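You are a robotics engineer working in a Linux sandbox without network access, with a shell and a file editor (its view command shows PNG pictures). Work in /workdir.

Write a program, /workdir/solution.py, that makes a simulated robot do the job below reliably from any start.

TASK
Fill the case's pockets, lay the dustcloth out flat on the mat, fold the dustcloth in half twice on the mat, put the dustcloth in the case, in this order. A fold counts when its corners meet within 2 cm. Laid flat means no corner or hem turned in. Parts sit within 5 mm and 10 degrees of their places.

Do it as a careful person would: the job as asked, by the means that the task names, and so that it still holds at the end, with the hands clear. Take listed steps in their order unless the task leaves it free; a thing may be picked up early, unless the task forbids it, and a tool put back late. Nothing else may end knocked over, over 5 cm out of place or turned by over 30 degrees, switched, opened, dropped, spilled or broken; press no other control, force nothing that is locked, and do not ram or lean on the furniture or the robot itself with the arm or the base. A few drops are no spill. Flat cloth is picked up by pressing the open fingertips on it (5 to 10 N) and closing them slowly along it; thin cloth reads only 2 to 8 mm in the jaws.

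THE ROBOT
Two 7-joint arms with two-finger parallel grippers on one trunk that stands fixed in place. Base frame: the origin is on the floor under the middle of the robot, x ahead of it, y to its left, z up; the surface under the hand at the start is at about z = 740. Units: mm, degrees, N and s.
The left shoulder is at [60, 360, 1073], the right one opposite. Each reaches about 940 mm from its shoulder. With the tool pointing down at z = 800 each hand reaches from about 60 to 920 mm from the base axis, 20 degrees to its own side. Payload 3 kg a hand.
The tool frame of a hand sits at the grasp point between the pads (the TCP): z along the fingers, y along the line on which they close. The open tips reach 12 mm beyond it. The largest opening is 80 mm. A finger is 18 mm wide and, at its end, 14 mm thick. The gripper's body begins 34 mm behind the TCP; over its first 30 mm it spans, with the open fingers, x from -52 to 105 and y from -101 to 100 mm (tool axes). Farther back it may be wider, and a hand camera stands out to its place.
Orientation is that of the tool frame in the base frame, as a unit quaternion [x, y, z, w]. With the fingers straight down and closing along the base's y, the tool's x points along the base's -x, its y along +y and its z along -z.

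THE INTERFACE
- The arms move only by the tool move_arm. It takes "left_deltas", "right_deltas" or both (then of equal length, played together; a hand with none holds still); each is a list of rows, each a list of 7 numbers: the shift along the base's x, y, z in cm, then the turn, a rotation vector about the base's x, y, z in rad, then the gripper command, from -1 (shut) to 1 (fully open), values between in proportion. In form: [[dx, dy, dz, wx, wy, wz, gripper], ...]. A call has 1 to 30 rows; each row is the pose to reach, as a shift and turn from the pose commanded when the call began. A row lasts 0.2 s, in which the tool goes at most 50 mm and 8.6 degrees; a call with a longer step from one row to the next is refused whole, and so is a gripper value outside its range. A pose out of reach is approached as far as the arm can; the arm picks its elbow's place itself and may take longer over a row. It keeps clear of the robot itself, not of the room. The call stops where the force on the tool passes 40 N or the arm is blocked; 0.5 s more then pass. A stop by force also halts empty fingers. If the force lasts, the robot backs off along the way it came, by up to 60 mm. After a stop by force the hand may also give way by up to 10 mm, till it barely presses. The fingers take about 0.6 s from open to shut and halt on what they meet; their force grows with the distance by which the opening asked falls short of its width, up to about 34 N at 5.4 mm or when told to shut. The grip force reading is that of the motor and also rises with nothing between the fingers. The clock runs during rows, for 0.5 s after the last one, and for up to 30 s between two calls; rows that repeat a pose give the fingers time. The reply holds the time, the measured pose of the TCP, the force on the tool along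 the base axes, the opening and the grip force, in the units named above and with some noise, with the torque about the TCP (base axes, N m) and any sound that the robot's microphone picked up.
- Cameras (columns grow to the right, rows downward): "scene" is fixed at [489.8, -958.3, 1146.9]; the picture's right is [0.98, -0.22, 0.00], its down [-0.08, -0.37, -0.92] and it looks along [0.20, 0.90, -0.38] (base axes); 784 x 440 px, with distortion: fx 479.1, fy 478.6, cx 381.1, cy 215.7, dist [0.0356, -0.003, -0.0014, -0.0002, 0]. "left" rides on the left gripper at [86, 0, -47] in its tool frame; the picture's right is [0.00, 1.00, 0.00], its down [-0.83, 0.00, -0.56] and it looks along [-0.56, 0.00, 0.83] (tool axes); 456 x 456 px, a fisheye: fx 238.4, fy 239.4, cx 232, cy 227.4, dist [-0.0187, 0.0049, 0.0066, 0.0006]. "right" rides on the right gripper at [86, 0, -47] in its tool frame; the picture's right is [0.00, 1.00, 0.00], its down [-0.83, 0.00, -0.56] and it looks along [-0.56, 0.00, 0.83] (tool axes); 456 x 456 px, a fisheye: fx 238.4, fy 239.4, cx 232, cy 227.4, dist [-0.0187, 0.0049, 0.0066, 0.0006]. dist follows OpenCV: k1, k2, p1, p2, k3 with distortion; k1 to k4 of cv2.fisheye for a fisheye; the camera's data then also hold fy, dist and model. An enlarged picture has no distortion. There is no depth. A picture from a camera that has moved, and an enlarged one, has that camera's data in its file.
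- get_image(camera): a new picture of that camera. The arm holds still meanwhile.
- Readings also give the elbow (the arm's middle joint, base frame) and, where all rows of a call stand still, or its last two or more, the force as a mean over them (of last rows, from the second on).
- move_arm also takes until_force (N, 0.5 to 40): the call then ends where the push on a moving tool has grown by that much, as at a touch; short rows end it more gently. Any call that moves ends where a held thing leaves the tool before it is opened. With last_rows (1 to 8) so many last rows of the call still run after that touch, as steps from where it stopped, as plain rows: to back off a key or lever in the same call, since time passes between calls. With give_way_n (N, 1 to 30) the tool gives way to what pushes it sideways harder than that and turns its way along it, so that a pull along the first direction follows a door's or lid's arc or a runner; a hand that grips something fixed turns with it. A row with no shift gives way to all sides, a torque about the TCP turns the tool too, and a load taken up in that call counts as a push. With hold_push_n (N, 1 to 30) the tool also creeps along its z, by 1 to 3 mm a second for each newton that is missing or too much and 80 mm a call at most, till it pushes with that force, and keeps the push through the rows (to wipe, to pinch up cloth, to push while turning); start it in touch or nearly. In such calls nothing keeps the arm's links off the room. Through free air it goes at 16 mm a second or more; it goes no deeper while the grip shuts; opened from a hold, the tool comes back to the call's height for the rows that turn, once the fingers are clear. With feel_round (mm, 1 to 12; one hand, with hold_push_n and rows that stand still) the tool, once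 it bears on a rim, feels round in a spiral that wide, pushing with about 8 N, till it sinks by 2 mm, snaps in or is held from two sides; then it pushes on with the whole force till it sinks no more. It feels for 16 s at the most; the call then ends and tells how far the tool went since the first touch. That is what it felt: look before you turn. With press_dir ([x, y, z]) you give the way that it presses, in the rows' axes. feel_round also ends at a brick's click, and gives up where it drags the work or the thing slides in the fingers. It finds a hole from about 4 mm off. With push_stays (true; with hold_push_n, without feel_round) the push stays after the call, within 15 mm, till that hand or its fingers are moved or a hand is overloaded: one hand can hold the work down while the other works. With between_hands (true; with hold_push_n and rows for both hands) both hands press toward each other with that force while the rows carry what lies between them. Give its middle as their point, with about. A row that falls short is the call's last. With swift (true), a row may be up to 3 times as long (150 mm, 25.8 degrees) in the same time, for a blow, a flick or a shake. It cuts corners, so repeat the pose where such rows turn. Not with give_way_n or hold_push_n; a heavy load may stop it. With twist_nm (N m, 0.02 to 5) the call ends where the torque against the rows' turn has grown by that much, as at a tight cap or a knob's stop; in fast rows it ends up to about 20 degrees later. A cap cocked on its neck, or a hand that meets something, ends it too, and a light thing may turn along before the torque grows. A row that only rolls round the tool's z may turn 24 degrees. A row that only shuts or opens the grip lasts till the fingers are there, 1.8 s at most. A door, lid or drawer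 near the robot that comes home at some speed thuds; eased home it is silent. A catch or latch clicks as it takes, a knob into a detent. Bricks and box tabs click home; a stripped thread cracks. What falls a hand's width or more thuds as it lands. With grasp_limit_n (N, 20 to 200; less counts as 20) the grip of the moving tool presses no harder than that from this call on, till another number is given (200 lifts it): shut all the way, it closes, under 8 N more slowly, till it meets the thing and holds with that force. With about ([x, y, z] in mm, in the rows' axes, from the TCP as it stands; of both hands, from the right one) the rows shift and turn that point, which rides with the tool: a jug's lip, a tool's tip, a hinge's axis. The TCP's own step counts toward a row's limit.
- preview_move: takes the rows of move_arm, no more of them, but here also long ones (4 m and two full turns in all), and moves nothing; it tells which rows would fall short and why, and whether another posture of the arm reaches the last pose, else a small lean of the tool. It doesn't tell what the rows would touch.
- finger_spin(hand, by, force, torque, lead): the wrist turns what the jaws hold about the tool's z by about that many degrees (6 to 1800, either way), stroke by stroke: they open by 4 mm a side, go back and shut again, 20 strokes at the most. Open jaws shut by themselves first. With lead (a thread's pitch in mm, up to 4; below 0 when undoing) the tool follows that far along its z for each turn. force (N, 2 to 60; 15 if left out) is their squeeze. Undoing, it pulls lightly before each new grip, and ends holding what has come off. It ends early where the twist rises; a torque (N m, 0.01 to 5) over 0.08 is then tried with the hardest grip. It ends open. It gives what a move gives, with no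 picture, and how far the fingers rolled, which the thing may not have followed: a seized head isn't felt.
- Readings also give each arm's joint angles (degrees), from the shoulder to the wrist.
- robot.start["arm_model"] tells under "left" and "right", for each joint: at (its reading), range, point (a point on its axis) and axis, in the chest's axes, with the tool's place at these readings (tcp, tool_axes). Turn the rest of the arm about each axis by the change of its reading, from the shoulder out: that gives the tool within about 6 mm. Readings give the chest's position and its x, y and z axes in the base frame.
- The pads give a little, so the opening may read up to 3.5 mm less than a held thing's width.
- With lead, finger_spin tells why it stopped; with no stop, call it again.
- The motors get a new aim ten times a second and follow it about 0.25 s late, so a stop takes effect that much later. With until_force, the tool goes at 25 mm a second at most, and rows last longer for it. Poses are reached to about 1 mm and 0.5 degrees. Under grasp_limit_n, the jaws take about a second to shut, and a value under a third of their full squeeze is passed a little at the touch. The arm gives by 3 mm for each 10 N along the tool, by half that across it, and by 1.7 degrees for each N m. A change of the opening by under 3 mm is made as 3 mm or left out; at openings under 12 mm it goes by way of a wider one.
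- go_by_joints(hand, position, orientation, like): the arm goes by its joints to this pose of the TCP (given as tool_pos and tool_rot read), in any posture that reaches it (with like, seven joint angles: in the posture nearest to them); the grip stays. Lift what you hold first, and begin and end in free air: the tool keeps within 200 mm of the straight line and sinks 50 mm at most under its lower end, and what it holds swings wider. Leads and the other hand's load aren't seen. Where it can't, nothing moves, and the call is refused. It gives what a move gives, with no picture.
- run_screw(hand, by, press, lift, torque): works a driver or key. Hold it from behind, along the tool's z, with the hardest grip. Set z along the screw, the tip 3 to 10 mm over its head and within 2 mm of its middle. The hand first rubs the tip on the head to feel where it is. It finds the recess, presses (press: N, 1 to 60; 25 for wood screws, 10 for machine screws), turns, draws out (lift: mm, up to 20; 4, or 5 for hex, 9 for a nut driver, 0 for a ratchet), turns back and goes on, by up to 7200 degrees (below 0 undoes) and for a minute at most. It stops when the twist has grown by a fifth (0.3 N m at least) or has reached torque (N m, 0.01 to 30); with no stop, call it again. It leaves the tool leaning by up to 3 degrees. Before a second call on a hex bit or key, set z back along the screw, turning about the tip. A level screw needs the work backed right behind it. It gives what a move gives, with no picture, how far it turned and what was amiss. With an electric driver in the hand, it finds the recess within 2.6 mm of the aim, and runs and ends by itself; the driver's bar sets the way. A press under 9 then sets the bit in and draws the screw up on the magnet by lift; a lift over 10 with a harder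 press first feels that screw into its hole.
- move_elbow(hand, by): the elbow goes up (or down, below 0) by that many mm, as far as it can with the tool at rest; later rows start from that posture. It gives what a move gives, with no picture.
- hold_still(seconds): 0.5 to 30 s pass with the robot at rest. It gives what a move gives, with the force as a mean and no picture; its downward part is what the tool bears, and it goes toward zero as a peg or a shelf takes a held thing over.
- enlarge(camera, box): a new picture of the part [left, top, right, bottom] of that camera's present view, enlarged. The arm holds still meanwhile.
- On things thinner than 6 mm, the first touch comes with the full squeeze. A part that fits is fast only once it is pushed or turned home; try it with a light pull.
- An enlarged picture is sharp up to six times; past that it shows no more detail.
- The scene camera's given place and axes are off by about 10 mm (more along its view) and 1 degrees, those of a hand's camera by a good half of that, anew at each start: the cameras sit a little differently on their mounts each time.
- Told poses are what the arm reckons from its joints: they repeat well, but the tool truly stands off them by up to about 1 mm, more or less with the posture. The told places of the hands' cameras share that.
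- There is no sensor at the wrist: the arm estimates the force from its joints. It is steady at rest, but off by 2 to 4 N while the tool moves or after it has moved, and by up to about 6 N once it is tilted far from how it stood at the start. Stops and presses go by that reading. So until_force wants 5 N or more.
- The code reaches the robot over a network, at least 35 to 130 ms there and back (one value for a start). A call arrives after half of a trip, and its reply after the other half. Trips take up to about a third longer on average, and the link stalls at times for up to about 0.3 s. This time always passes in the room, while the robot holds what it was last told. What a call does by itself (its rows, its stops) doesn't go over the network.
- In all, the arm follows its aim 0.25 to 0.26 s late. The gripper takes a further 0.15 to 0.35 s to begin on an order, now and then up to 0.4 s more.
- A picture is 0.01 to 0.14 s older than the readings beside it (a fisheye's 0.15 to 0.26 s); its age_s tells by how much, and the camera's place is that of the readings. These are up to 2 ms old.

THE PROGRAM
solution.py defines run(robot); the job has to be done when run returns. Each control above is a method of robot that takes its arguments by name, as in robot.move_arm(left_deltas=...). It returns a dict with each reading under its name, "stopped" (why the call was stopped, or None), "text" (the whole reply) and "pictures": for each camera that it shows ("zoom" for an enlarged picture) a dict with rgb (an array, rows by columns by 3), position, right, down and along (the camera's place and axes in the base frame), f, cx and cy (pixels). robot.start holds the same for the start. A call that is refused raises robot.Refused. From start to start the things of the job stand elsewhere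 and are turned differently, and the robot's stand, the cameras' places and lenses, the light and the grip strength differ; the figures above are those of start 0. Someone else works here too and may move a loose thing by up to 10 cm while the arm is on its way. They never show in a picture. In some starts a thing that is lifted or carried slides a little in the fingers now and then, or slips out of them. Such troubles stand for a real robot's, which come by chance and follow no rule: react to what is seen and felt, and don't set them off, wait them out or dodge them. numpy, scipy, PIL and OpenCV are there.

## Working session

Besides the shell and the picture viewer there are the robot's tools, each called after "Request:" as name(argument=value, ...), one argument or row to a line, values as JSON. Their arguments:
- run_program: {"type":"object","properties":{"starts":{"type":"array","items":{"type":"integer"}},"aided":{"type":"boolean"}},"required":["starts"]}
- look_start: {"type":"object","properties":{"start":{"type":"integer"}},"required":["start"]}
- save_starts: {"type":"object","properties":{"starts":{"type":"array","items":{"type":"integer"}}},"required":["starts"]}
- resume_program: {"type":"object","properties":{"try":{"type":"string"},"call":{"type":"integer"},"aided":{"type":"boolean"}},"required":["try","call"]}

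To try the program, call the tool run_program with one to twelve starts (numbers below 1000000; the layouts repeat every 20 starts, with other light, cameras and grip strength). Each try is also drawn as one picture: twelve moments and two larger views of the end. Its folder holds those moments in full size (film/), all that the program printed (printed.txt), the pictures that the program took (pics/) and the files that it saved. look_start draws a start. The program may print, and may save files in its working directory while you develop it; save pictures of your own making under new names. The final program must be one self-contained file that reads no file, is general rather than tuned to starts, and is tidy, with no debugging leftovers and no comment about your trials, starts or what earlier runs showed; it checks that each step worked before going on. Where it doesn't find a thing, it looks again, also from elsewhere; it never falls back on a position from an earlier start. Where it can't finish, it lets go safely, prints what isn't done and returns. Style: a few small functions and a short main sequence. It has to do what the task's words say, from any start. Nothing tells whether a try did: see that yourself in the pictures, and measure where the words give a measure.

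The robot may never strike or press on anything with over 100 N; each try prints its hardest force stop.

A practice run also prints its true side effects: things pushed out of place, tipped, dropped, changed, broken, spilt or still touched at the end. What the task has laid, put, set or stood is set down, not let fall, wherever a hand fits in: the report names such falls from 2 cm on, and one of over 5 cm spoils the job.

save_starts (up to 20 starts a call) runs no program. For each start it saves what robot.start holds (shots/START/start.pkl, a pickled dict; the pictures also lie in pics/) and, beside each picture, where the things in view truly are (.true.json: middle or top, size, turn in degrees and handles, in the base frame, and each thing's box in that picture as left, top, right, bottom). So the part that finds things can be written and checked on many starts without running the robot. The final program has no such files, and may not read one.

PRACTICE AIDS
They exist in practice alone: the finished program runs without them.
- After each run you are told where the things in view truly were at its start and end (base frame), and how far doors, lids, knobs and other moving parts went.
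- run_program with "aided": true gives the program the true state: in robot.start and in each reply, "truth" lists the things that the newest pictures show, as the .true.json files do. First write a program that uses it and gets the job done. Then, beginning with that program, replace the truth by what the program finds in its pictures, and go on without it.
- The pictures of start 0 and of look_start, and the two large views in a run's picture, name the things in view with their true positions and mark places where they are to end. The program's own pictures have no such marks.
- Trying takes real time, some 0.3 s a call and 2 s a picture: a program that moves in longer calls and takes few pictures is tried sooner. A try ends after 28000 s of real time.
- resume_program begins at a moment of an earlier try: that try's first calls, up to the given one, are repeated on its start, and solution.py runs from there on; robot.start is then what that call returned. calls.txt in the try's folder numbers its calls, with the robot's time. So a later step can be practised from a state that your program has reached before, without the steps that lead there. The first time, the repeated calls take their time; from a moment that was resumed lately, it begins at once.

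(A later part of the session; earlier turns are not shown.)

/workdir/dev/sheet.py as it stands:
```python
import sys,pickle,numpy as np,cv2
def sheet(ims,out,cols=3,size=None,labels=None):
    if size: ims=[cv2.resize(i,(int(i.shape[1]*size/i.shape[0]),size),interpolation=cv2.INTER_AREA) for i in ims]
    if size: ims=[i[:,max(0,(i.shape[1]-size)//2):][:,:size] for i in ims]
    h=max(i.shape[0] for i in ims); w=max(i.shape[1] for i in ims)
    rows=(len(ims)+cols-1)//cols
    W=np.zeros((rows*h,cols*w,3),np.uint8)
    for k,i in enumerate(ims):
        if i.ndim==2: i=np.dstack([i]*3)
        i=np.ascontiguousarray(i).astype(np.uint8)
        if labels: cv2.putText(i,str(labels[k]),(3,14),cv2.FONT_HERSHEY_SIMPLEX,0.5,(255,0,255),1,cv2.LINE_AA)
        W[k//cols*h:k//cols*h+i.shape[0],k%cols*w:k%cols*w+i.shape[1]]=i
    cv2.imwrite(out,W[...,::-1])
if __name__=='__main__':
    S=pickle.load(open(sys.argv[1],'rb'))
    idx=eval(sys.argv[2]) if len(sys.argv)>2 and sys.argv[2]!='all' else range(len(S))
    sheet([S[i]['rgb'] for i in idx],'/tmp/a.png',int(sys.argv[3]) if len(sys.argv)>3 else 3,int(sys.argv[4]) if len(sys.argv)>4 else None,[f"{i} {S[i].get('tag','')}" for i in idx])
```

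```bash
cd /workdir && head -5 runs/147_start41/log.txt | cut -c1-200; for s in 51 55; do echo "=== $s"; grep -v "corner \|shut\|touch\|elbow\|grasp\|stagger" runs/147_start$s/log.txt | awk '/cloth/{f=1} f' | cut -c1-170 | head -70; done
```

```text
[37 t38.7] mounts [-4.   4.1 -1.3 -5.3 -0.5 -0.5] [-0.6  2.2 -4.3  2.9  3.  -5.3]
[41 t46.7] table [748. -47. 742.] 531.5 524.5
[42 t48.3] CHECKPOINT cpa 42
[47 t59.4] find thread lock bottle 6 0.7 [724.9  -8.5 742. ] -149.6 True
[47 t59.4] find grease pot 40 0.4 [ 801.2 -145.   742. ] -145.0 True
=== 51
[212 t350.3] cloth [814.1 407.4 743. ] 24 ([[728, 447, 741], [775, 338, 742], [814, 304, 741], [883, 503, 743]], 0.24, [119, 167, 165, 52, 197, 211])
[212 t350.3] flat? 107.4 [905.8 305.7 743. ] 8.7 241.4 False
[226 t384.2] cloth [680.  218.9 743. ] 40 ([[675, 132, 758], [728, 33, 743], [701, 228, 743], [648, 400, 741]], 0.36, [113, 101, 270, 197, 376, 180])
[226 t384.2] tail [725.5  35.  -82.1 390.8   0.9] [765.   89.2  -9.7 346.    0.5]
   [stop] 233 stopped in row 11 (left hand): the held thing left the tool; the comma [-0.7, 1.1, 2.8] [-0.7, 0.9, 0.6]
[244 t433.5] cloth [650.1 210.1 743. ] 41 ([[647, 129, 746], [670, 423, 740], [633, 205, 746], [691, 17, 744]], 0.38, [295, 77, 120, 221, 407, 197])
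[244 t433.5] tail [688.8  17.2 -89.1 405.2   0.8] [729.   59.  -13.6 367.7   0.6]
[252 t463.3] stretch 374.5 436.1 1.4 2.3
[262 t482.2] cloth [645.7  59.2 743. ] 50 ([[773, 35, 743], [596, 276, 742], [733, 110, 742], [581, -165, 755]], 0.48, [299, 85, 278, 215, 441, 314])
[262 t482.2] flat? 145.8 [577.3  37.4 743. ] -45.6 14.1 False
[262 t482.2] hem [744.  122.8] [ 580.  -166.9] 0.5 332.9 1 True
   [stop] 267 stopped in row 13 (left hand): the held thing left the tool; the comma [-0.4, 1.8, 1.4] [0.0, 0.4, -0.1]
[277 t525.7] cloth [661.3 218.8 743. ] 37 ([[666, 443, 765], [691, 130, 743], [605, 20, 743], [673, 190, 742]], 0.37, [315, 428, 254, 140, 63, 183])
[277 t525.7] tail [ 603.1   20.  -106.5  407.4    0.8] [753.  169.  -19.1 266.3   0.7]
[285 t553.2] stretch 377.9 432.1 2.1 2.1
[294 t571.0] cloth [644.5  63.  743. ] 51 ([[568, 283, 741], [754, 44, 760], [590, -173, 747], [766, 106, 757]], 0.5, [303, 457, 266, 272, 63, 330])
[294 t571.0] flat? 146.4 [571.8  82.8 743. ] 50.6 21.5 False
[294 t571.0] hem [562.8 283.5] [761.   32.7] 0.8 319.7 1 True
[294 t571.0] hem [768.  107.7] [ 581.7 -173.9] 1.0 337.7 1 True
[305 t604.9] stretch 299.1 319.5 1.8 2.3
[311 t619.2] cloth [737.6  87.4 743. ] 87 ([[606, 267, 741], [622, -79, 743], [875, -99, 754], [874, 225, 749]], 0.85, [346, 454, 271, 254, 395, 324])
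[311 t619.2] flat? 29.5 [743.5  87.3 743. ] -1.8 6.0 True
[311 t619.2] hem [605.9 265.9] [621.6 -79.6] 1.0 345.8 2 True
[311 t619.2] hem [857.8 245.2] [847.6 -76. ] 1.0 321.3 1 False
[311 t619.2] hem [857.8 245.2] [ 881.1 -101.9] 1.0 347.9 1 False
[311 t619.2] hem [875.7 226.7] [847.6 -76. ] 1.0 304.0 1 False
[311 t619.2] hem [875.7 226.7] [ 881.1 -101.9] 1.0 328.6 1 False
[319 t645.4] stretch 317.2 325.7 2.1 2.3
[325 t660.0] cloth [631.3  62.5 743. ] 71 ([[529, 240, 654], [535, -104, 657], [735, -112, 754], [732, 229, 751]], 0.72, [344, 420, 225, 222, 398, 341])
[325 t660.0] stroke [727. 221. 869. 237.   0.  22.] [726. -81. 866. -69. -20.  35.]
[331 t675.1] cloth [719.1  75.4 743. ] 102 ([[575, 252, 743], [575, -99, 743], [867, -100, 755], [868, 245, 751]], 0.99, [351, 458, 293, 292, 452, 345])
[331 t675.1] flat? 7.8 [719.1  74.3 743. ] 0.3 -5.5 True
[332 t676.9] CHECKPOINT cpflat 332
[332 t676.9] stroke [596. 229. 543. 218.   0.  10.] [595. -83. 540. -98. -20.  22.]
[338 t691.5] cloth [673.   66.2 743. ] 103 ([[523, 240, 740], [528, -113, 740], [821, -109, 755], [816, 241, 752]], 1.0, [353, 459, 293, 293, 457, 350])
[338 t691.5] at edge? 7.2 [673.  66. 743.] 1.3 [669.5  62.    0. ]
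[347 t713.1] span 277.2 2.1 1.8
[353 t729.2] CHECKPOINT cpstrip 353
[358 t735.3] cloth [657.9  25.8 743. ] 52 ([[510, -57, 732], [512, -61, 733], [802, -61, 756], [803, -63, 743]], 0.5, [5, 293, 293, 291, 291, 13])
[358 t735.3] strip 804.0 [116. -64.] [115. -65.]
[363 t751.2] hooked 2.3 2.3
[368 t765.3] CHECKPOINT cppacket 368
[377 t778.9] cloth [726.2  24.9 743. ] 26 ([[799, -60, 753], [801, -63, 753], [801, -61, 751], [801, -62, 743]], 0.26, [4, 3, 10, 3, 10, 8])
[377 t778.9] packet 4.2 [726.3  24.7 743. ] -0.2 [3. 7.] 3.6
[390 t813.7] cloth [ 672.7 -334.7  743. ] 27 ([[766, -278, 751], [757, -263, 760], [756, -261, 756], [756, -261, 745]], 0.27, [20, 20, 21, 5, 15, 11])
[390 t813.7] packet 6.8 [ 672.  -335.3  743. ] 89.7 [ 6.1 11.2] 20.0
[390 t813.7] mishap the corners of the folded cloth do not meet
[398 t826.6] cloth [ 672.7 -334.3  743. ] 27 ([[766, -278, 751], [757, -263, 760], [756, -261, 756], [756, -261, 745]], 0.27, [20, 20, 21, 5, 15, 11])
[398 t826.6] flat? 146.1 [ 729.7 -232.7  743. ] 0.7 253.0 False
[412 t868.7] cloth [678.4 -29.5 743. ] 23 ([[667, -105, 798], [653, -117, 786], [657, -102, 782], [701, 102, 767]], 0.24, [22, 19, 212, 16, 225, 209])
[412 t868.7] tail [707.4 104.6  75.6 235.5   0.8] [ 621.4 -124.  -113.8   48.9    0.9]
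[427 t913.2] cloth [684.1 247.3 743. ] 41 ([[647, 218, 743], [748, 59, 743], [670, 147, 743], [670, 411, 784]], 0.39, [188, 75, 199, 118, 363, 267])
[427 t913.2] tail [747.6  60.6 -92.2 368.    1. ] [ 622.   147.2 -157.7  277.4    0.4]
[445 t960.1] cloth [646.9 219.  743. ] 47 ([[691, 178, 750], [670, 429, 797], [684, 280, 741], [580, 47, 756]], 0.44, [256, 103, 172, 160, 395, 256])
[445 t960.1] tail [ 573.2   47.  -114.9  387.3    1. ] [745.5 123.5 -27.3 307.9   0.7]
   [stop] 449 stopped in row 8 (right hand): the held thing left the tool; the comma [-0.7, 1.0, 1.4] [0.0, -1.3, 3.1]
   [stop] 450 stopped in row 8 (right hand): the held thing left the tool; the comma [-0.7, 1.0, 1.4] [0.3, -1.8, 3.1]
[455 t995.5] stretch 355.3 419.5 2.3 1.8
[464 t1013.3] cloth [649.7  70.3 743. ] 51 ([[790, 43, 743], [598, 295, 756], [745, 132, 743], [576, -126, 754]], 0.49, [317, 100, 273, 220, 422, 309])
[464 t1013.3] flat? 146.3 [583.2  85.1 743. ] 44.7 38.8 False
[464 t1013.3] hem [592.3 300.8] [788.   44.1] 0.9 322.7 1 True
[464 t1013.3] hem [741.3 135.8] [ 578.2 -133.1] 0.4 314.5 1 True
real 1710 cpu 27
=== 55
[180 t268.9] cloth [799.4 325.6 743. ] 22 ([[724, 376, 741], [762, 248, 741], [811, 223, 741], [847, 443, 741]], 0.22, [134, 176, 140, 55, 213, 223])
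[180 t268.9] flat? 109.6 [952.2 335.3 743. ] -48.0 282.0 False
[194 t305.4] cloth [648.9 159.9 743. ] 34 ([[683, 350, 776], [706, 96, 743], [624, -33, 749], [705, 199, 742]], 0.31, [257, 388, 156, 153, 103, 246])
[194 t305.4] tail [ 610.5  -28.5 -127.7  353.8    0.8] [ 580.1   81.9 -175.6  254.8    0.2]
[210 t347.6] cloth [679.8 129.4 743. ] 33 ([[678, -49, 748], [638, 76, 752], [670, 345, 784], [643, 38, 770]], 0.32, [131, 396, 96, 273, 42, 309])
[210 t347.6] tail [ 678.1  -48.1 -117.3  367.5    0.7] [745.6  -0.4 -27.4 328.5   0.6]
[226 t394.3] cloth [664.3 131.8 743. ] 38 ([[683, 341, 785], [711, 30, 748], [711, -75, 758], [696, 169, 741]], 0.38, [314, 418, 178, 105, 140, 245])
[226 t394.3] tail [715.  -70.8 -62.  393.2   0.6] [ 609.    -6.8 -157.5  332.5    0.1]
[234 t423.7] stretch 365.2 435.0 2.5 2.5
[243 t440.3] cloth [639.8 -13.3 743. ] 40 ([[608, 215, 762], [747, -83, 743], [599, -233, 757], [743, 14, 743]], 0.4, [329, 448, 243, 211, 97, 286])
[243 t440.3] flat? 123.1 [540.4   3.9 743. ] 27.9 69.8 False
[243 t440.3] hem [595.5 229.8] [747.  -82.2] 0.9 346.8 1 True
[254 t478.4] stretch 311.1 323.6 2.2 1.9
[260 t492.5] cloth [723.3 -46.1 743. ] 87 ([[853, 144, 755], [849, -200, 743], [593, -223, 747], [608, 128, 743]], 0.83, [344, 450, 246, 257, 407, 351])
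[260 t492.5] flat? 32.9 [722.8 -41.6 743. ] 3.4 -6.3 False
[260 t492.5] hem [854.7 150.7] [ 858.8 -216.5] 0.4 367.2 1 False
[260 t492.5] hem [607.9 128.6] [ 592.  -224.2] 1.0 353.2 2 True
[268 t519.0] stretch 327.8 337.0 2.2 2.2
[274 t533.5] cloth [632.7 -23.5 743. ] 72 ([[734, 153, 743], [737, -194, 743], [528, -200, 655], [537, 140, 655]], 0.73, [347, 418, 216, 227, 399, 340])
[274 t533.5] stroke [729. 143. 869. 135.   0.  22.] [ 731. -185.  868. -197.  -40.   22.]
[280 t548.9] cloth [720.4 -31.7 743. ] 102 ([[873, 145, 743], [870, -205, 743], [574, -207, 745], [578, 142, 743]], 0.98, [350, 462, 295, 296, 454, 349])
[280 t548.9] flat? 7.2 [720.2 -31.2 743. ] -0.5 -7.0 True
[281 t550.5] CHECKPOINT cpflat 281
[281 t550.5] stroke [600. 125. 543.  94.   0.  10.] [ 597. -187.  543. -222.  -20.   10.]
[287 t565.1] cloth [669.5 -56.9 743. ] 100 ([[816, 122, 743], [820, -223, 743], [526, -237, 741], [522, 111, 740]], 0.98, [345, 462, 294, 294, 448, 348])
[287 t565.1] at edge? 6.8 [669.9 -56.7 743. ] 1.2 [670. -60.   0.]
[296 t587.7] span 281.2 1.9 1.6
[302 t603.8] CHECKPOINT cpstrip 302
[307 t609.5] cloth [661.2 -20.1 743. ] 53 ([[799, 63, 745], [814, 60, 747], [523, 73, 736], [515, 44, 723]], 0.53, [15, 276, 285, 291, 300, 33])
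[307 t609.5] strip 808.0 [  75. -114.] [  65. -115.]
[307 t609.5] mishap the first fold is not neat
[315 t622.1] cloth [661.4 -19.7 743. ] 53 ([[799, 63, 745], [814, 60, 747], [523, 73, 736], [515, 44, 723]], 0.53, [15, 276, 285, 291, 300, 33])
[315 t622.1] flat? 145.7 [ 659.3 -103.   743. ] -2.7 52.8 False
[329 t661.0] cloth [652.8  84.2 743. ] 55 ([[670, 331, 774], [745, 4, 743], [619, -115, 754], [709, 79, 745]], 0.51, [337, 449, 257, 174, 83, 214])
[329 t661.0] tail [ 617.5 -116.   -97.2  438.8    0.9] [ 535.2  -14.2 -164.8  360.1    0.3]
[337 t690.0] stretch 408.6 465.9 1.9 2.2
[337 t690.0] mishap the cloth slipped as it was stretched
[347 t709.3] cloth [641.9 -50.9 743. ] 34 ([[655, 174, 741], [687, -70, 746], [627, -281, 756], [726, -13, 748]], 0.35, [246, 456, 200, 220, 69, 286])
[347 t709.3] flat? 65.4 [510.4 -41.5 743. ] -4.2 26.0 False
[365 t761.2] cloth [675.3 124.3 743. ] 52 ([[659, 107, 755], [635, 316, 766], [645, 68, 744], [689, -65, 743]], 0.48, [211, 43, 175, 249, 385, 140])
[365 t761.2] tail [688.4 -63.  -87.5 383.2   1. ] [786.   57.6  -8.3 286.7   0.6]
   [stop] 371 stopped in row 14 (left hand): the held thing left the tool; the comma [-0.1, 0.0, 1.3] [0.5, 0.5, -0.2]
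[386 t818.5] cloth [696.2 119.6 743. ] 59 ([[633, 101, 743], [779, -67, 743], [578, 41, 744], [661, 351, 775]], 0.55, [223, 81, 254, 228, 436, 322])
[386 t818.5] tail [778.6 -65.  -70.4 400.4   1. ] [ 580.    44.4 -148.7  290.1    0.4]
   [stop] 391 stopped in row 4 (right hand): the held thing left the tool; the comma [-0.9, -0.1, -1.0] [0.4, 0.1, -0.9]
[398 t852.1] stretch 364.8 422.2 2.2 2.2
[407 t868.5] cloth [649.4 -17.8 743. ] 51 ([[777, 16, 748], [584, -234, 743], [769, -73, 743], [583, 206, 750]], 0.49, [316, 89, 272, 245, 440, 335])
[407 t868.5] flat? 145.8 [581.8 -38.8 743. ] -50.3 45.4 False
[407 t868.5] hem [579.  205.4] [768.8 -72.4] 0.7 336.5 1 True
[407 t868.5] hem [777.   17.5] [ 580.  -239.5] 1.0 323.8 1 True
[418 t906.9] stretch 289.2 327.9 2.2 2.2
[424 t920.7] cloth [735.5 -30.6 743. ] 87 ([[855, 134, 743], [877, -203, 743], [643, -190, 742], [589, 134, 743]], 0.81, [338, 387, 266, 234, 443, 328])
[424 t920.7] flat? 31.4 [738.3 -32.9 743. ] 1.1 -10.8 False
[424 t920.7] hem [860.5 148.7] [ 887.2 -209.6] 0.3 359.4 0 True
[424 t920.7] hem [589.5 133.7] [ 638.  -205.8] 1.0 342.9 2 True
[432 t946.7] stretch 317.4 330.1 2.2 2.2
real 1709 cpu 25
```

```bash
cd /workdir && grep -n "box\|mishap\|nudge\|stop" runs/147_start58/log.txt | cut -c1-260 | head -50; for s in 50 57 49 46 47; do echo "== $s"; grep "mishap\|its limit\|\[text\]\|packet\|strip\|stroke\|flat?" runs/147_start$s/log.txt | grep -v CHECK | cut -c1-170 | head -30; done
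```

```text
6:[47 t61.8] find bit box 20 0.4 [815.7 -77.9 742. ] 168.1 True
19:[68 t96.1] find bit box 17 0.3 [815.9 -77.7 742. ] 168.3 True
31:[89 t128.8] find bit box 12 0.5 [815.7 -78.1 742. ] 168.5 True
39:   [stop] 97 stopped in row 8 (right hand): the held thing left the tool; the comma [0.0, 1.5, 0.0] [-0.1, -0.2, 0.6]
40:[97 t144.6] mishap stopped in row 8 (right hand): the held thing left the tool; the commanded pose is now the measured one
41:[101 t151.6] find bit box 14 0.5 [815.7 -78.2 742. ] 168.6 True
53:[122 t185.2] find bit box 10 0.5 [815.4 -77.7 742. ] 168.3 True
65:[144 t229.2] find bit box 9 0.4 [815.7 -78.  742. ] 168.3 True
71:[157 t249.9] find bit box 10 0.4 [815.6 -78.  742. ] 168.4 True
73:[157 t249.9] plan bit box True right [815.6 -78.  767.  -11.6  20.   -0.   33. ] [ 812.5 -480.7  797.    -1.    20.    -0.    33. ]
74:[160 t253.9] find bit box 3 0.1 [814.9 -78.2 742. ] 168.4 True
75:[160 t253.9] take bit box [814.9 -78.2 742. ] [816.0, -78.0, 756.0] [814.9 -78.2 767.  -11.6  20.   -0.   33. ]
77:   [stop] 165 stopped in row 9 (right hand): the held thing left the tool; the comma [0.7, -1.0, 0.3] [0.5, -0.7, -0.5]
78:[165 t264.0] mishap stopped in row 9 (right hand): the held thing left the tool; the commanded pose is now the measured one
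79:[169 t271.2] find bit box 9 1.7 [ 759.9 -230.8  742. ] 171.0 True
81:[169 t271.2] plan bit box False right [ 759.9 -230.8  767.   -99.    30.     0.    80. ] [ 775.    0.  767. -255.   30.    0.   80.]
82:[172 t277.6] find bit box 3 1.3 [ 758.9 -225.   742. ] 170.0 True
83:[172 t277.6] take bit box [ 758.9 -225.   742. ] [760.0, -226.0, 759.0] [ 758.9 -225.   767.  -100.    30.    -0.    80. ]
85:[183 t304.8] find bit box 10 1.3 [774.    2.1 742. ] -164.7 True
87:[183 t304.8] plan bit box True right [774.    2.1 767.   15.3  20.   -0.   46. ] [ 812.5 -480.7  797.    -1.    20.    -0.    46. ]
88:[186 t308.6] find bit box 3 1.4 [774.1  -0.1 742. ] -168.4 True
89:[186 t308.6] take bit box [774.1  -0.1 742. ] [774.0, 1.0, 759.0] [774.1  -0.1 767.   11.6  20.   -0.   46. ]
92:[194 t323.4] pocket bit box 3 0.2 [ 813.1 -482.8  786. ] -0.1 expected [ 812.5 -480.7  786. ]
93:[198 t329.3] insert bit box depth 9.6 [0. 0. 0.] [ 0.  -0.2 -0.2] [ 0.  -0.4  0.8] [ 813.  -482.8  802.1   -0.3   20.4   -0.2    0. ]
94:[202 t334.7] find bit box 0 inf None None None
95:[202 t334.7] seated? bit box None ([816.0, -483.0, 789.0], 90)
96:[208 t342.7] find bit box 0 inf None None None
97:[208 t342.7] seated? bit box None ([816.0, -483.0, 789.0], 90)
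98:[211 t347.7] find bit box 6 9.1 [723.6 255.7 742. ] -130.7 True
100:[214 t351.4] find bit box 2 8.5 [726.2 251.3 742. ] 136.3 True
101:[217 t356.9] find bit box 9 1.4 [ 815.2 -481.6  786. ] -178.9 True
102:[220 t360.5] find bit box 0 inf None None None
103:[220 t360.5] seated? bit box None ([816.0, -483.0, 789.0], 90)
104:[226 t368.5] find bit box 0 inf None None None
105:[226 t368.5] seated? bit box None ([816.0, -483.0, 789.0], 90)
106:[226 t368.5] plan bit box False right [ 815.2 -481.6  811.     1.1   20.    -0.    80. ] [775.   0. 767.  15.  20.  -0.  80.]
107:[229 t372.0] find bit box 0 inf None None None
108:[232 t375.6] find bit box 0 inf None None None
109:[232 t375.6] mishap the bit box is not where it seemed
110:[236 t381.0] find bit box 0 inf None None None
111:[236 t381.0] seated? bit box None ([816.0, -483.0, 789.0], 90)
112:[242 t389.1] find bit box 0 inf None None None
113:[242 t389.1] seated? bit box None ([816.0, -483.0, 789.0], 90)
114:[245 t394.0] find bit box 8 9.1 [808.1 381.1 742. ] 126.3 True
116:[248 t397.9] find bit box 2 7.2 [761.8 245.5 742. ] 96.1 True
117:[251 t402.6] find bit box 10 1.1 [ 815.4 -481.1  786. ] -178.2 True
118:[254 t406.4] find bit box 0 inf None None None
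119:[254 t406.4] seated? bit box None ([816.0, -483.0, 789.0], 90)
120:[260 t414.4] find bit box 0 inf None None None
121:[260 t414.4] seated? bit box None ([816.0, -483.0, 789.0], 90)
== 50
[62 t80.0] mishap the thread lock bottle met something over its pocket
[402 t609.4] flat? 95.8 [657. 417. 743.] 81.0 292.8 False
[449 t733.5] flat? 133.1 [536.6 -18.3 743. ] 51.5 14.3 False
   [stop] 453 stopped in row 8 (right hand): the force on the tool passed its limit  [-2.6, 1.2, 0.0] [0.1, 0.3, 0.4] [724.8, -4.1, 756.3] [338.0, 202.0, 1141.1] [30.3, 6
[464 t780.0] flat? 35.3 [736.2 -12.1 743. ] -5.7 17.5 True
[479 t829.0] stroke [729. 123. 869. 136.   0.  22.] [ 720. -207.  868. -198.  -40.   22.]
[485 t844.0] flat? 12.5 [722.3 -31.  743. ] 0.9 -9.0 True
[499 t889.6] stroke [730. 136. 869. 140.   0.  22.] [ 725. -203.  868. -203.  -40.   22.]
[505 t905.0] flat? 7.0 [720.4 -28.6 743. ] -0.0 -7.0 True
[506 t906.5] stroke [599. 127. 543.  94.   0.  10.] [ 598. -186.  542. -222.  -20.   10.]
[533 t967.1] strip 804.0 [  63. -114.] [  64. -115.]
[552 t1012.9] stroke [770.  31. 785.  31.   0.  22.]
[558 t1024.5] packet 5.9 [732.3 -25.1 743. ] -0.3 [6.1 9.1] 6.7
[571 t1059.4] packet 2.6 [ 678.5 -433.7  743. ] -89.5 [4.5 4.6] 4.5
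== 57
[194 t306.7] flat? 109.4 [924.1 369.1 743. ] -38.9 299.0 False
[259 t488.8] flat? 137.3 [545.7  -7.7 743. ] 30.4 58.1 False
   [stop] 266 stopped in row 14 (left hand): the force on the tool passed its limit  [0.1, -0.2, 2.3] [-0.2, -1.3, -2.2] [595.1, 187.5, 752.5] [300.8, 289.9, 1282.1] [15.
[277 t540.8] flat? 45.9 [728.1 -30.3 743. ] -2.6 -9.7 False
[291 t583.3] stroke [730. 144. 872. 136.   0.  22.] [ 732. -186.  871. -198.  -40.   22.]
[297 t598.8] flat? 6.6 [718.8 -35.3 743. ] 1.3 -3.0 True
[298 t600.5] stroke [593. 116. 544.  95.   0.  10.] [ 601. -196.  544. -222.  -20.   10.]
[325 t663.7] strip 805.0 [  63. -115.] [  64. -116.]
[343 t707.2] packet 5.0 [729.5 -24.5 743. ] 1.2 [4.6 8.8] 4.5
[357 t743.9] packet 4.2 [ 679.1 -433.8  743. ] -89.8 [4.8 8.2] 5.1
== 49
[117 t167.8] mishap the pocket for the bit box was not found
[148 t216.8] mishap the pocket for the bit box was not found
[179 t266.2] mishap the pocket for the bit box was not found
[210 t314.5] mishap the pocket for the bit box was not found
[241 t362.9] mishap the pocket for the bit box was not found
[253 t383.7] mishap the bit box is not where it seemed
[386 t608.7] flat? 113.3 [840.4 232.8 743. ] 11.8 261.0 False
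[419 t699.1] flat? 146.2 [570.5 -35.5 743. ] -40.5 34.8 False
[436 t749.5] flat? 39.1 [729.8 -24.3 743. ] -3.2 -0.4 False
[451 t792.8] stroke [725.  93. 869. 135.   0.  22.] [ 694. -210.  868. -173.  -40.   22.]
[457 t808.3] flat? 6.1 [718.7 -27.7 743. ] 0.8 -3.0 True
[458 t809.9] stroke [595. 125. 544.  94.   0.  10.] [ 599. -187.  544. -223.  -20.   10.]
[484 t875.2] strip 807.0 [  62. -115.] [  63.3 -116. ]
[502 t917.4] stroke [769.  35. 785.  35.   0.  22.]
[508 t929.2] packet 4.2 [737.  -25.5 743. ] 0.9 [6.  8.2] 5.4
[521 t965.5] packet 3.2 [ 678.2 -432.6  743. ] -87.2 [5.6 5.6] 5.0
== 46
[179 t272.5] flat? 101.5 [851.1 324.8 743. ] 52.8 281.0 False
[228 t408.1] flat? 145.9 [569.6  -4.7 743. ] 39.8 54.1 False
[245 t459.1] flat? 146.4 [720.  -42.5 743. ] 4.1 -17.1 False
[293 t585.3] flat? 146.5 [552.5  -0.2 743. ] 54.2 30.7 False
[310 t644.2] flat? 26.6 [728.3 -12.1 743. ] -3.3 10.1 True
[324 t684.7] stroke [729. 100. 869. 136.   0.  22.] [ 713. -216.  868. -185.  -40.   22.]
[330 t700.4] flat? 6.6 [719.9 -29.2 743. ] 1.0 -4.0 True
[331 t702.1] stroke [595. 123. 543.  94.   0.  10.] [ 601. -189.  542. -222.  -20.   10.]
[357 t764.1] strip 806.0 [  63. -116.] [  65. -114.]
[375 t806.2] stroke [773.  33. 791.  34.   0.  22.]
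[382 t818.7] packet 5.7 [741.1 -24.5 743. ] -0.0 [ 7. 10.] 4.5
[395 t853.9] packet 4.2 [ 674.3 -438.   743. ] -85.5 [5.9 7.9] 4.5
== 47
[85 t122.3] mishap the grease pot is not in the hand
[198 t309.9] flat? 108.5 [877.6 271.3 743. ] 42.9 263.0 False
[245 t436.2] flat? 146.0 [556.1  -7.6 743. ] 54.7 16.7 False
[262 t485.8] flat? 44.6 [727.8 -35.5 743. ] 2.5 -6.8 False
[299 t586.2] flat? 146.1 [572. -39. 743.] -51.7 46.3 False
[316 t636.4] flat? 33.8 [735.9 -33.1 743. ] -1.0 -17.4 False
[330 t678.4] stroke [731. 144. 869. 136.   0.  22.] [ 729. -186.  868. -198.  -40.   22.]
[336 t695.3] flat? 5.8 [717.5 -32.3 743. ] 0.0 -4.0 True
[337 t697.0] stroke [596. 123. 542.  94.   0.  10.] [ 595. -190.  542. -222.  -20.   10.]
[364 t764.6] strip 803.0 [  64. -115.] [  64. -114.]
[382 t806.9] stroke [770.  32. 780.  33.  -0.  22.]
[388 t818.5] packet 3.6 [728.3 -24.  743. ] -0.8 [5.1 7.1] 2.0
[401 t854.6] packet 3.0 [ 678.6 -433.   743. ] -88.5 [5.4 4.6] 3.0
```

```bash
cd /workdir && cat dev/src/20_things.py; cat dev/cs.py
```

```text
# ---------------------------------------------------------------- the things and how they look

TABLE_Z = 740.0
MAT_SIZE, MAT_THICKNESS = (360, 420), 2.0
CASE_SIZE, POCKET_DEPTH = (350, 250, 46), 14.0
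BAY_MIDDLE, BAY_SIZE = vec(-74, 0, 4), (192, 240)


def tinted(middle, spread, least_saturation):
    """A test for a hue; a strictness above 1 asks for more saturation."""
    return lambda hue, saturation, value, strictness=1: (
        (np.abs(wrap(hue - middle)) < spread) & (saturation > least_saturation * strictness))


def white(hue, saturation, value, strictness=1):
    return (saturation < 0.22) & (value > 0.5 + 0.8 * strictness)


table_green = tinted(130, 45, 0.11)
case_blue = tinted(212, 25, 0.2)
pocket_yellow = tinted(44, 24, 0.3)
STRICTNESS = 1, 1.35, 1.8


@dataclass(eq=False)
class Part:
    """A part as it stands in its pocket, from the middle of its foot: shape has the colour, rest has not."""
    name: str
    colour: object
    shape: np.ndarray
    grip_height: float
    pocket_at: tuple
    pocket: np.ndarray
    rest: np.ndarray = None

    @property
    def body(self):
        return self.shape if self.rest is None else np.vstack([self.shape, self.rest])

    @property
    def is_round(self):
        return len(self.pocket) > 8


BOTTLE = Part("thread lock bottle", tinted(0, 13, 0.3), rings((13, 0), (13, 48)), 46,
              (143, 12), rings((14.5, 0)), rings((6, 58), (2, 80)))
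POT = Part("grease pot", white, rings((23, 32), (23, 41), (22, 42)), 33, (137, 85), rings((24.5, 0)), rings((21.5, 0)))
DRIVER = Part("short screwdriver", tinted(133, 25, 0.27),
              turn(30).apply(rings((11, 35), (16.5, 43), (16.5, 82), (11, 90), sides=6)), 76,
              (140.5, -70), rings((4, 0)), rings((1, 0), (2.7, 5)))
WAX = Part("wax stick", tinted(21, 11, 0.35), rings((10.5, 0), (10.5, 61), (9.5, 62)), 50, (62, 6), rings((12, 0)))
BOX = Part("bit box", tinted(49, 16, 0.28), np.vstack([block(34, 67, 26), block(31, 70, 26), block(31, 67, 28)]), 25,
           (62, -71.5), block(37, 73, 0))
TAPE = Part("tape roll", tinted(220, 18, 0.24), rings((27, 0), (27, 25)), 23, (62, 78.5), rings((28.5, 0)))
PARTS = BOTTLE, POT, BOX, WAX, TAPE, DRIVER
COMPASS = heading(np.arange(0, 360, 10))


def blobs(mask, least=20):
    outlines, _ = cv2.findContours(cv2.morphologyEx(mask.astype(np.uint8), cv2.MORPH_OPEN, disc(1)),
                                   cv2.RETR_EXTERNAL, cv2.CHAIN_APPROX_NONE)
    return [outline[:, 0] for outline in outlines if cv2.contourArea(outline) > least]


def reach_gaps(view, points, outline, level):
    """By how much the points' silhouette reaches beyond an outline on that level, in each compass direction."""
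    return (view.cast(points, level) @ COMPASS.T).max(0) - (outline @ COMPASS.T).max(0)


def fit_silhouette(view, shape, guess, outline_px):
    """Slides and turns a shape about the vertical till its silhouette fits an outline. Gives its pose and the misfit."""
    middle = guess(shape.mean(0))
    outline = view.on_level(outline_px, middle[2])
    start = (outline.min(0) + outline.max(0)) / 2

    def moved(x):
        return Pose(start + vec(x[:2], 0), turn(x[2])) * Pose(guess.at - middle, guess.rot)

    def gaps(x):
        return reach_gaps(view, moved(x)(shape), outline, middle[2]) + x[3]

    fit = np.zeros(4)
    for scale in (3, 0.6):
        fit = least_squares(lambda x: vec(gaps(x), x[2] / 60, 3 * x[3]), fit, loss="cauchy", f_scale=scale,
                            x_scale=[1, 1, 3, 1], max_nfev=25).x
    return moved(fit), np.abs(gaps(fit)).mean() + abs(fit[3]) / 3


def stances(part, z, long_way, seated):
    """The poses in which a part may rest on a level, given the bearing of its silhouette's long side."""
    rots = [turn(long_way + 90)] if seated or part is not DRIVER else []
    if not seated:
        rots += [turn(long_way + way, 90) for way in {POT: (0, 90, 180, 270), BOX: (), TAPE: (0, 90)}.get(part, (0,))]
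    return [Pose((z - rot.apply(part.body)[:, 2].min()) * UP, rot) for rot in rots]


def is_upright(pose):
    return pose.rot.apply(UP)[2] > 0.7


def tip_first(view, part, pose):
    """The pose of a lying part, turned end for end if its bright tip shows at the other end."""
    middle, tip = part.shape.mean(0), part.rest.mean(0)
    other = pose * Pose(2 * middle, turn(0, 0, 180))
    line = np.linspace(0.75 * tip + 0.25 * middle, tip, 12)[None]
    return max(pose, other, key=lambda p: view.sample(p(line)).min(-1).mean())


def is_lettered(view, outline):
    inside = view.rgb[..., 0][grown(filled_hull(view.rgb.shape, outline), -len(outline) / 50)]
    return len(inside) > 0 and np.percentile(inside, 4) < 0.65 * np.median(inside)


def find_part(view, part, floor, near=None, seated=False):
    """The pose of the part that best fits a blob of its colour, or None. floor gives the level under a point."""
    colours, fits = view.colours(), []
    for strictness in STRICTNESS:
        for outline in blobs(part.colour(*colours, strictness)):
            z = floor(view.on_level(outline, TABLE_Z + CASE_SIZE[2] + 10).mean(0))
            middle, sides, angle = cv2.minAreaRect(np.float32(view.on_level(outline, z + 20)[:, :2]))
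            may_be_pocket = part is BOX and z > TABLE_Z + 10 and not is_lettered(view, outline)
            if 15 < min(sides) and max(sides) < 130 and (near is None or norm(near[:2] - middle) < 40) and not may_be_pocket:
                for stance in stances(part, z, angle + 90 * (sides[1] > sides[0]), seated):
                    shape = part.body if part is POT and not is_upright(stance) else part.shape
                    pose, misfit = fit_silhouette(view, shape, stance, outline)
                    fits.append((misfit + 0.5 * (not is_upright(pose) and part is not DRIVER), pose))
    misfit, pose = min(fits, key=lambda fit: fit[0], default=(np.inf, None))
    say("find", part.name, len(fits), misfit, pose and pose.at, pose and pose.yaw, pose and is_upright(pose))
    if misfit > 2.2:
        return None
    return tip_first(view, part, pose) if part in (BOTTLE, DRIVER) and not is_upright(pose) else pose


def find_pocket(view, part, expected):
    """The pose of the part's empty pocket, if the view shows it near the expected one."""
    hue, saturation, value = view.colours()
    yellow_rim = Pose(expected.at - (part is POT) * POCKET_DEPTH * UP, expected.rot)
    fits = [fit_silhouette(view, part.pocket, yellow_rim, outline) for strictness in STRICTNESS
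            for outline in blobs(pocket_yellow(hue, saturation, value, strictness) | (part is DRIVER) & (value < 0.5))
            if norm(view.on_level(outline, expected.at[2]).mean(0) - expected.at) < 20]
    pose, misfit = min(fits, key=lambda fit: fit[1], default=(None, np.inf))
    say("pocket", part.name, len(fits), misfit, pose and pose.at, pose and pose.yaw, "expected", expected.at)
    if misfit > 1.2:
        return None
    return Pose(vec(pose.at[:2], expected.at[2]), expected.rot if part.is_round else pose.rot)


def match_pattern(plan, evidence, pattern, yaws):
    """The pose on a plan that best lays a pattern over the evidence, both being lists of signed images, and its score."""
    best = -np.inf, None
    for yaw in yaws:
        patch = Plan(vec(0, 0, 0), 300, 300, plan.cell)
        score = sum(cv2.filter2D(np.float32(image), -1, np.float32(kernel / np.abs(kernel).sum()), borderType=cv2.BORDER_CONSTANT)
                    for image, kernel in zip(evidence, pattern(patch, turn(yaw))))
        _, top, _, px = cv2.minMaxLoc(score)
        best = max(best, (top / len(evidence), Pose(plan.world(px), turn(yaw))), key=lambda item: item[0])
    return best[::-1]


def signed(view, plan, colour):
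    """+1 where the plan has the colour, -1 where it has not, 0 where it isn't seen."""
    return (2.0 * colour(*view.colours(plan)) - 1) * view.clear(plan.points)


def with_rim(mask, width):
    return grown(mask, -1) * 1.0 - (grown(mask, width) & ~grown(mask, 1))


def find_mat(view):
    def pattern(patch, rot):
        inside = patch.footprint(rot.apply(block(*MAT_SIZE, 0)))
        return [-with_rim(inside, 6) * ~grown(inside, -10)]

    plan = Plan(vec(760, 0, TABLE_Z + MAT_THICKNESS), 420, 700, 3)
    pose, score = match_pattern(plan, [signed(view, plan, table_green)], pattern, np.arange(-20, 21, 2))
    return pose if score > 0.45 else None


def find_case(view):
    """The case's pose, with the origin in the middle of its underside."""
    def pattern(patch, rot):
        pockets = np.any([patch.footprint(rot.apply(part.pocket + vec(part.pocket_at, 0))) for part in PARTS], 0)
        outside = patch.footprint(rot.apply(block(*CASE_SIZE)))
        bay = patch.footprint(rot.apply(block(*BAY_SIZE, 0) + BAY_MIDDLE))
        return with_rim(pockets, 4), with_rim(bay, 8) * ~grown(bay, -10), -with_rim(outside, 5) * ~grown(outside, -6)

    plan = Plan(vec(760, -100, TABLE_Z + CASE_SIZE[2]), 420, 700, 2.5)
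    evidence = [signed(view, plan, colour) for colour in (pocket_yellow, case_blue, table_green)]
    pose, score = match_pattern(plan, evidence, pattern, np.arange(-40, 41, 4))
    pose, score = match_pattern(plan, evidence, pattern, pose.yaw + np.arange(-3, 4))
    return Pose(pose.at - CASE_SIZE[2] * UP, pose.rot) if score > 0.35 else None


def find_table_end(view, start, way):
    """How far the green table top goes on from a point in a compass direction, or None."""
    steps = np.arange(0, 400, 0.5)
    band = start + steps[:, None, None] * heading(way) + np.arange(-150, 150, 4)[:, None] * heading(way + 90)
    rgb = view.sample(band) / view.grey
    green = np.median(rgb[..., 1] - rgb[..., 0], 1)
    level = np.maximum.accumulate(green)
    beyond = steps[(green < level / 2) & (level > 0.08)]
    return beyond[0] if len(beyond) else None
# zoom shots after a call: cs.py run from cols size [to] [all]
import pickle,sys; sys.path.insert(0,'/workdir/dev')
from sheet import sheet
ims=[];lab=[]
for run in sys.argv[1].split(','):
    S=pickle.load(open(f'/workdir/runs/{run}/shots.pkl','rb'))
    import glob
    lo=int(sys.argv[2]) if sys.argv[2]!='b' else int(glob.glob(f'/workdir/runs/{run}/cpb_*')[0].split('_')[-1][:-4])
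    hi=int(sys.argv[5]) if len(sys.argv)>5 else 9999
    A=[s for s in S if lo<=s['call']<=hi and (len(sys.argv)>6 or s.get('model')!='fisheye')]
    ims+=[s['rgb'] for s in A]; lab+=[f"{run[-7:]} {s['call']}" for s in A]
sheet(ims[:49],'/tmp/a.png',int(sys.argv[3]),int(sys.argv[4]),lab)
```

```bash
cd /workdir && python3 dev/cs.py 147_start58 169 4 380 217 all && cp /tmp/a.png /tmp/b.png; python3 dev/cs.py 147_start49 95 4 380 150 all; sed -n '/\[9[0-9] /,/\[150 /p' runs/147_start49/log.txt | cut -c1-200 | head -30; grep -n "box" runs/147_start49/log.txt | sed -n '40,90p' | cut -c1-170
```

```text
[92 t131.7] find bit box 11 0.4 [ 800.4 -111.8  742. ] -105.6 True
[92 t131.7] find wax stick 8 0.8 [ 787.4 -200.2  742. ] -175.0 True
[92 t131.7] find tape roll 21 0.5 [641.9 -82.1 742. ] -95.0 True
[92 t131.7] find short screwdriver 3 0.7 [735.9 -60.5 756.3] 108.4 False
[92 t131.7] plan bit box True right [ 800.4 -111.8  767.   -15.6   30.    -0.    58. ] [ 813.4 -482.5  797.   -90.    30.    -0.    58. ]
[95 t135.8] find bit box 3 0.1 [ 799.2 -111.9  742. ] -105.9 True
[95 t135.8] take bit box [ 799.2 -111.9  742. ] [800.0, -112.0, 756.0] [ 799.2 -111.9  767.   -15.9   30.     0.    58. ]
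[99 t143.0] gripped 33.8 34.0 [-0.4  0.  -0.3] [-0.1 -0.5 -1.6]
[102 t147.8] pocket bit box 3 6.9 [ 811.6 -466.6  786. ] 0.0 expected [ 813.4 -482.5  786. ]
[108 t156.0] pocket bit box 3 7.4 [ 809.1 -466.5  786. ] -0.0 expected [ 812.  -481.5  786. ]
[114 t164.2] pocket bit box 3 7.2 [ 812.9 -465.8  786. ] -0.0 expected [ 814.5 -481.5  786. ]
[117 t167.8] mishap the pocket for the bit box was not found
[123 t181.2] find bit box 13 0.5 [ 800.6 -112.3  742. ] -105.5 True
[123 t181.2] find wax stick 8 0.8 [ 787.6 -200.   742. ] -165.0 True
[123 t181.2] find tape roll 21 0.4 [642.1 -81.8 742. ] -95.0 True
[123 t181.2] find short screwdriver 3 0.7 [735.3 -60.6 756.3] 108.4 False
[123 t181.2] plan bit box True right [ 800.6 -112.3  767.   -15.5   30.    -0.    46. ] [ 814.5 -481.5  797.   -90.    30.    -0.    46. ]
[126 t185.3] find bit box 3 0.1 [ 799.5 -112.2  742. ] -106.0 True
[126 t185.3] take bit box [ 799.5 -112.2  742. ] [800.0, -112.0, 756.0] [ 799.5 -112.2  767.   -16.    30.    -0.    46. ]
[130 t192.3] gripped 33.8 34.0 [ 0.6 -0.3 -0.2] [ 0.7  0.7 -0.8]
[133 t197.1] pocket bit box 3 7.1 [ 813.  -465.8  786. ] 0.0 expected [ 814.5 -481.5  786. ]
[139 t205.2] pocket bit box 3 6.9 [ 812.1 -465.4  786. ] -0.0 expected [ 814.5 -481.5  786. ]
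[145 t213.3] pocket bit box 3 7.1 [ 812.9 -465.5  786. ] 0.0 expected [ 814.5 -481.5  786. ]
[148 t216.8] mishap the pocket for the bit box was not found
[154 t230.6] find bit box 14 0.4 [ 801.2 -112.1  742. ] -105.6 True
[154 t230.6] find wax stick 8 0.6 [ 787.8 -200.   742. ] 175.0 True
[154 t230.6] find tape roll 21 0.5 [642.1 -82.  742. ] -95.0 True
[154 t230.6] find short screwdriver 3 0.7 [736.1 -60.3 756.3] 90.0 False
[154 t230.6] plan bit box True right [ 801.2 -112.1  767.   -15.6   30.     0.    46. ] [ 814.5 -481.5  797.   -90.    30.    -0.    46. ]
[157 t234.8] find bit box 3 0.1 [ 799.9 -112.5  742. ] -106.2 True
91:[232 t351.4] pocket bit box 3 6.8 [ 813. -466.  786.] -0.0 expected [ 814.5 -481.5  786. ]
92:[238 t359.4] pocket bit box 3 6.9 [ 813. -466.  786.] 0.0 expected [ 814.5 -481.5  786. ]
93:[241 t362.9] mishap the pocket for the bit box was not found
94:[247 t376.1] find bit box 11 0.4 [ 800.5 -112.8  742. ] -105.7 True
98:[247 t376.1] plan bit box True right [ 800.5 -112.8  767.   -15.7   30.    -0.    46. ] [ 814.5 -481.5  797.   -90.    30.    -0.    46. ]
99:[250 t380.2] find bit box 0 inf None None None
100:[253 t383.7] find bit box 0 inf None None None
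101:[253 t383.7] mishap the bit box is not where it seemed
102:[257 t389.0] find bit box 10 0.7 [881.1 -69.3 742. ] -108.5 True
114:[278 t422.8] find bit box 9 0.7 [880.9 -69.4 742. ] -108.2 True
122:[292 t443.5] find bit box 9 0.5 [880.6 -69.4 742. ] -108.6 True
125:[292 t443.5] plan bit box False right [857.9 -61.8 769.  -18.6  30.   -0.   33. ] [ 733.  -189.2  769.   -60.    30.    -0.    33. ]
126:[295 t448.8] find bit box 3 0.1 [879.2 -69.9 742. ] -107.3 True
127:[295 t448.8] take bit box [879.2 -69.9 742. ] [879.0, -70.0, 756.0] [856.3 -62.7 769.  -17.3  30.    0.   33. ]
129:[305 t467.2] find bit box 8 0.7 [ 746.  -210.7  742. ] -148.8 True
132:[305 t467.2] plan bit box True right [ 746.  -210.7  767.   -58.8   20.    -0.    46. ] [ 813.7 -482.7  797.   -90.    20.    -0.    46. ]
133:[308 t472.2] find bit box 3 0.1 [ 744.8 -209.8  742. ] -150.5 True
134:[308 t472.2] take bit box [ 744.8 -209.8  742. ] [745.0, -210.0, 756.0] [ 744.8 -209.8  767.   -60.5   20.    -0.    46. ]
136:[315 t483.1] pocket bit box 3 0.2 [ 813.7 -481.7  786. ] -0.3 expected [ 813.7 -482.7  786. ]
137:[319 t489.1] insert bit box depth 8.7 [0. 0. 0.] [ 0.2  0.  -0.3] [ 0.1  1.5 -1. ] [ 813.7 -481.6  801.9  -90.2   19.9   -0.     0. ]
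138:[323 t497.6] find bit box 3 0.1 [ 813.7 -482.4  772. ] 179.7 True
139:[323 t497.6] seated? bit box [-0.  -0.6  0. ] ([814.0, -482.0, 786.0], 0)
```

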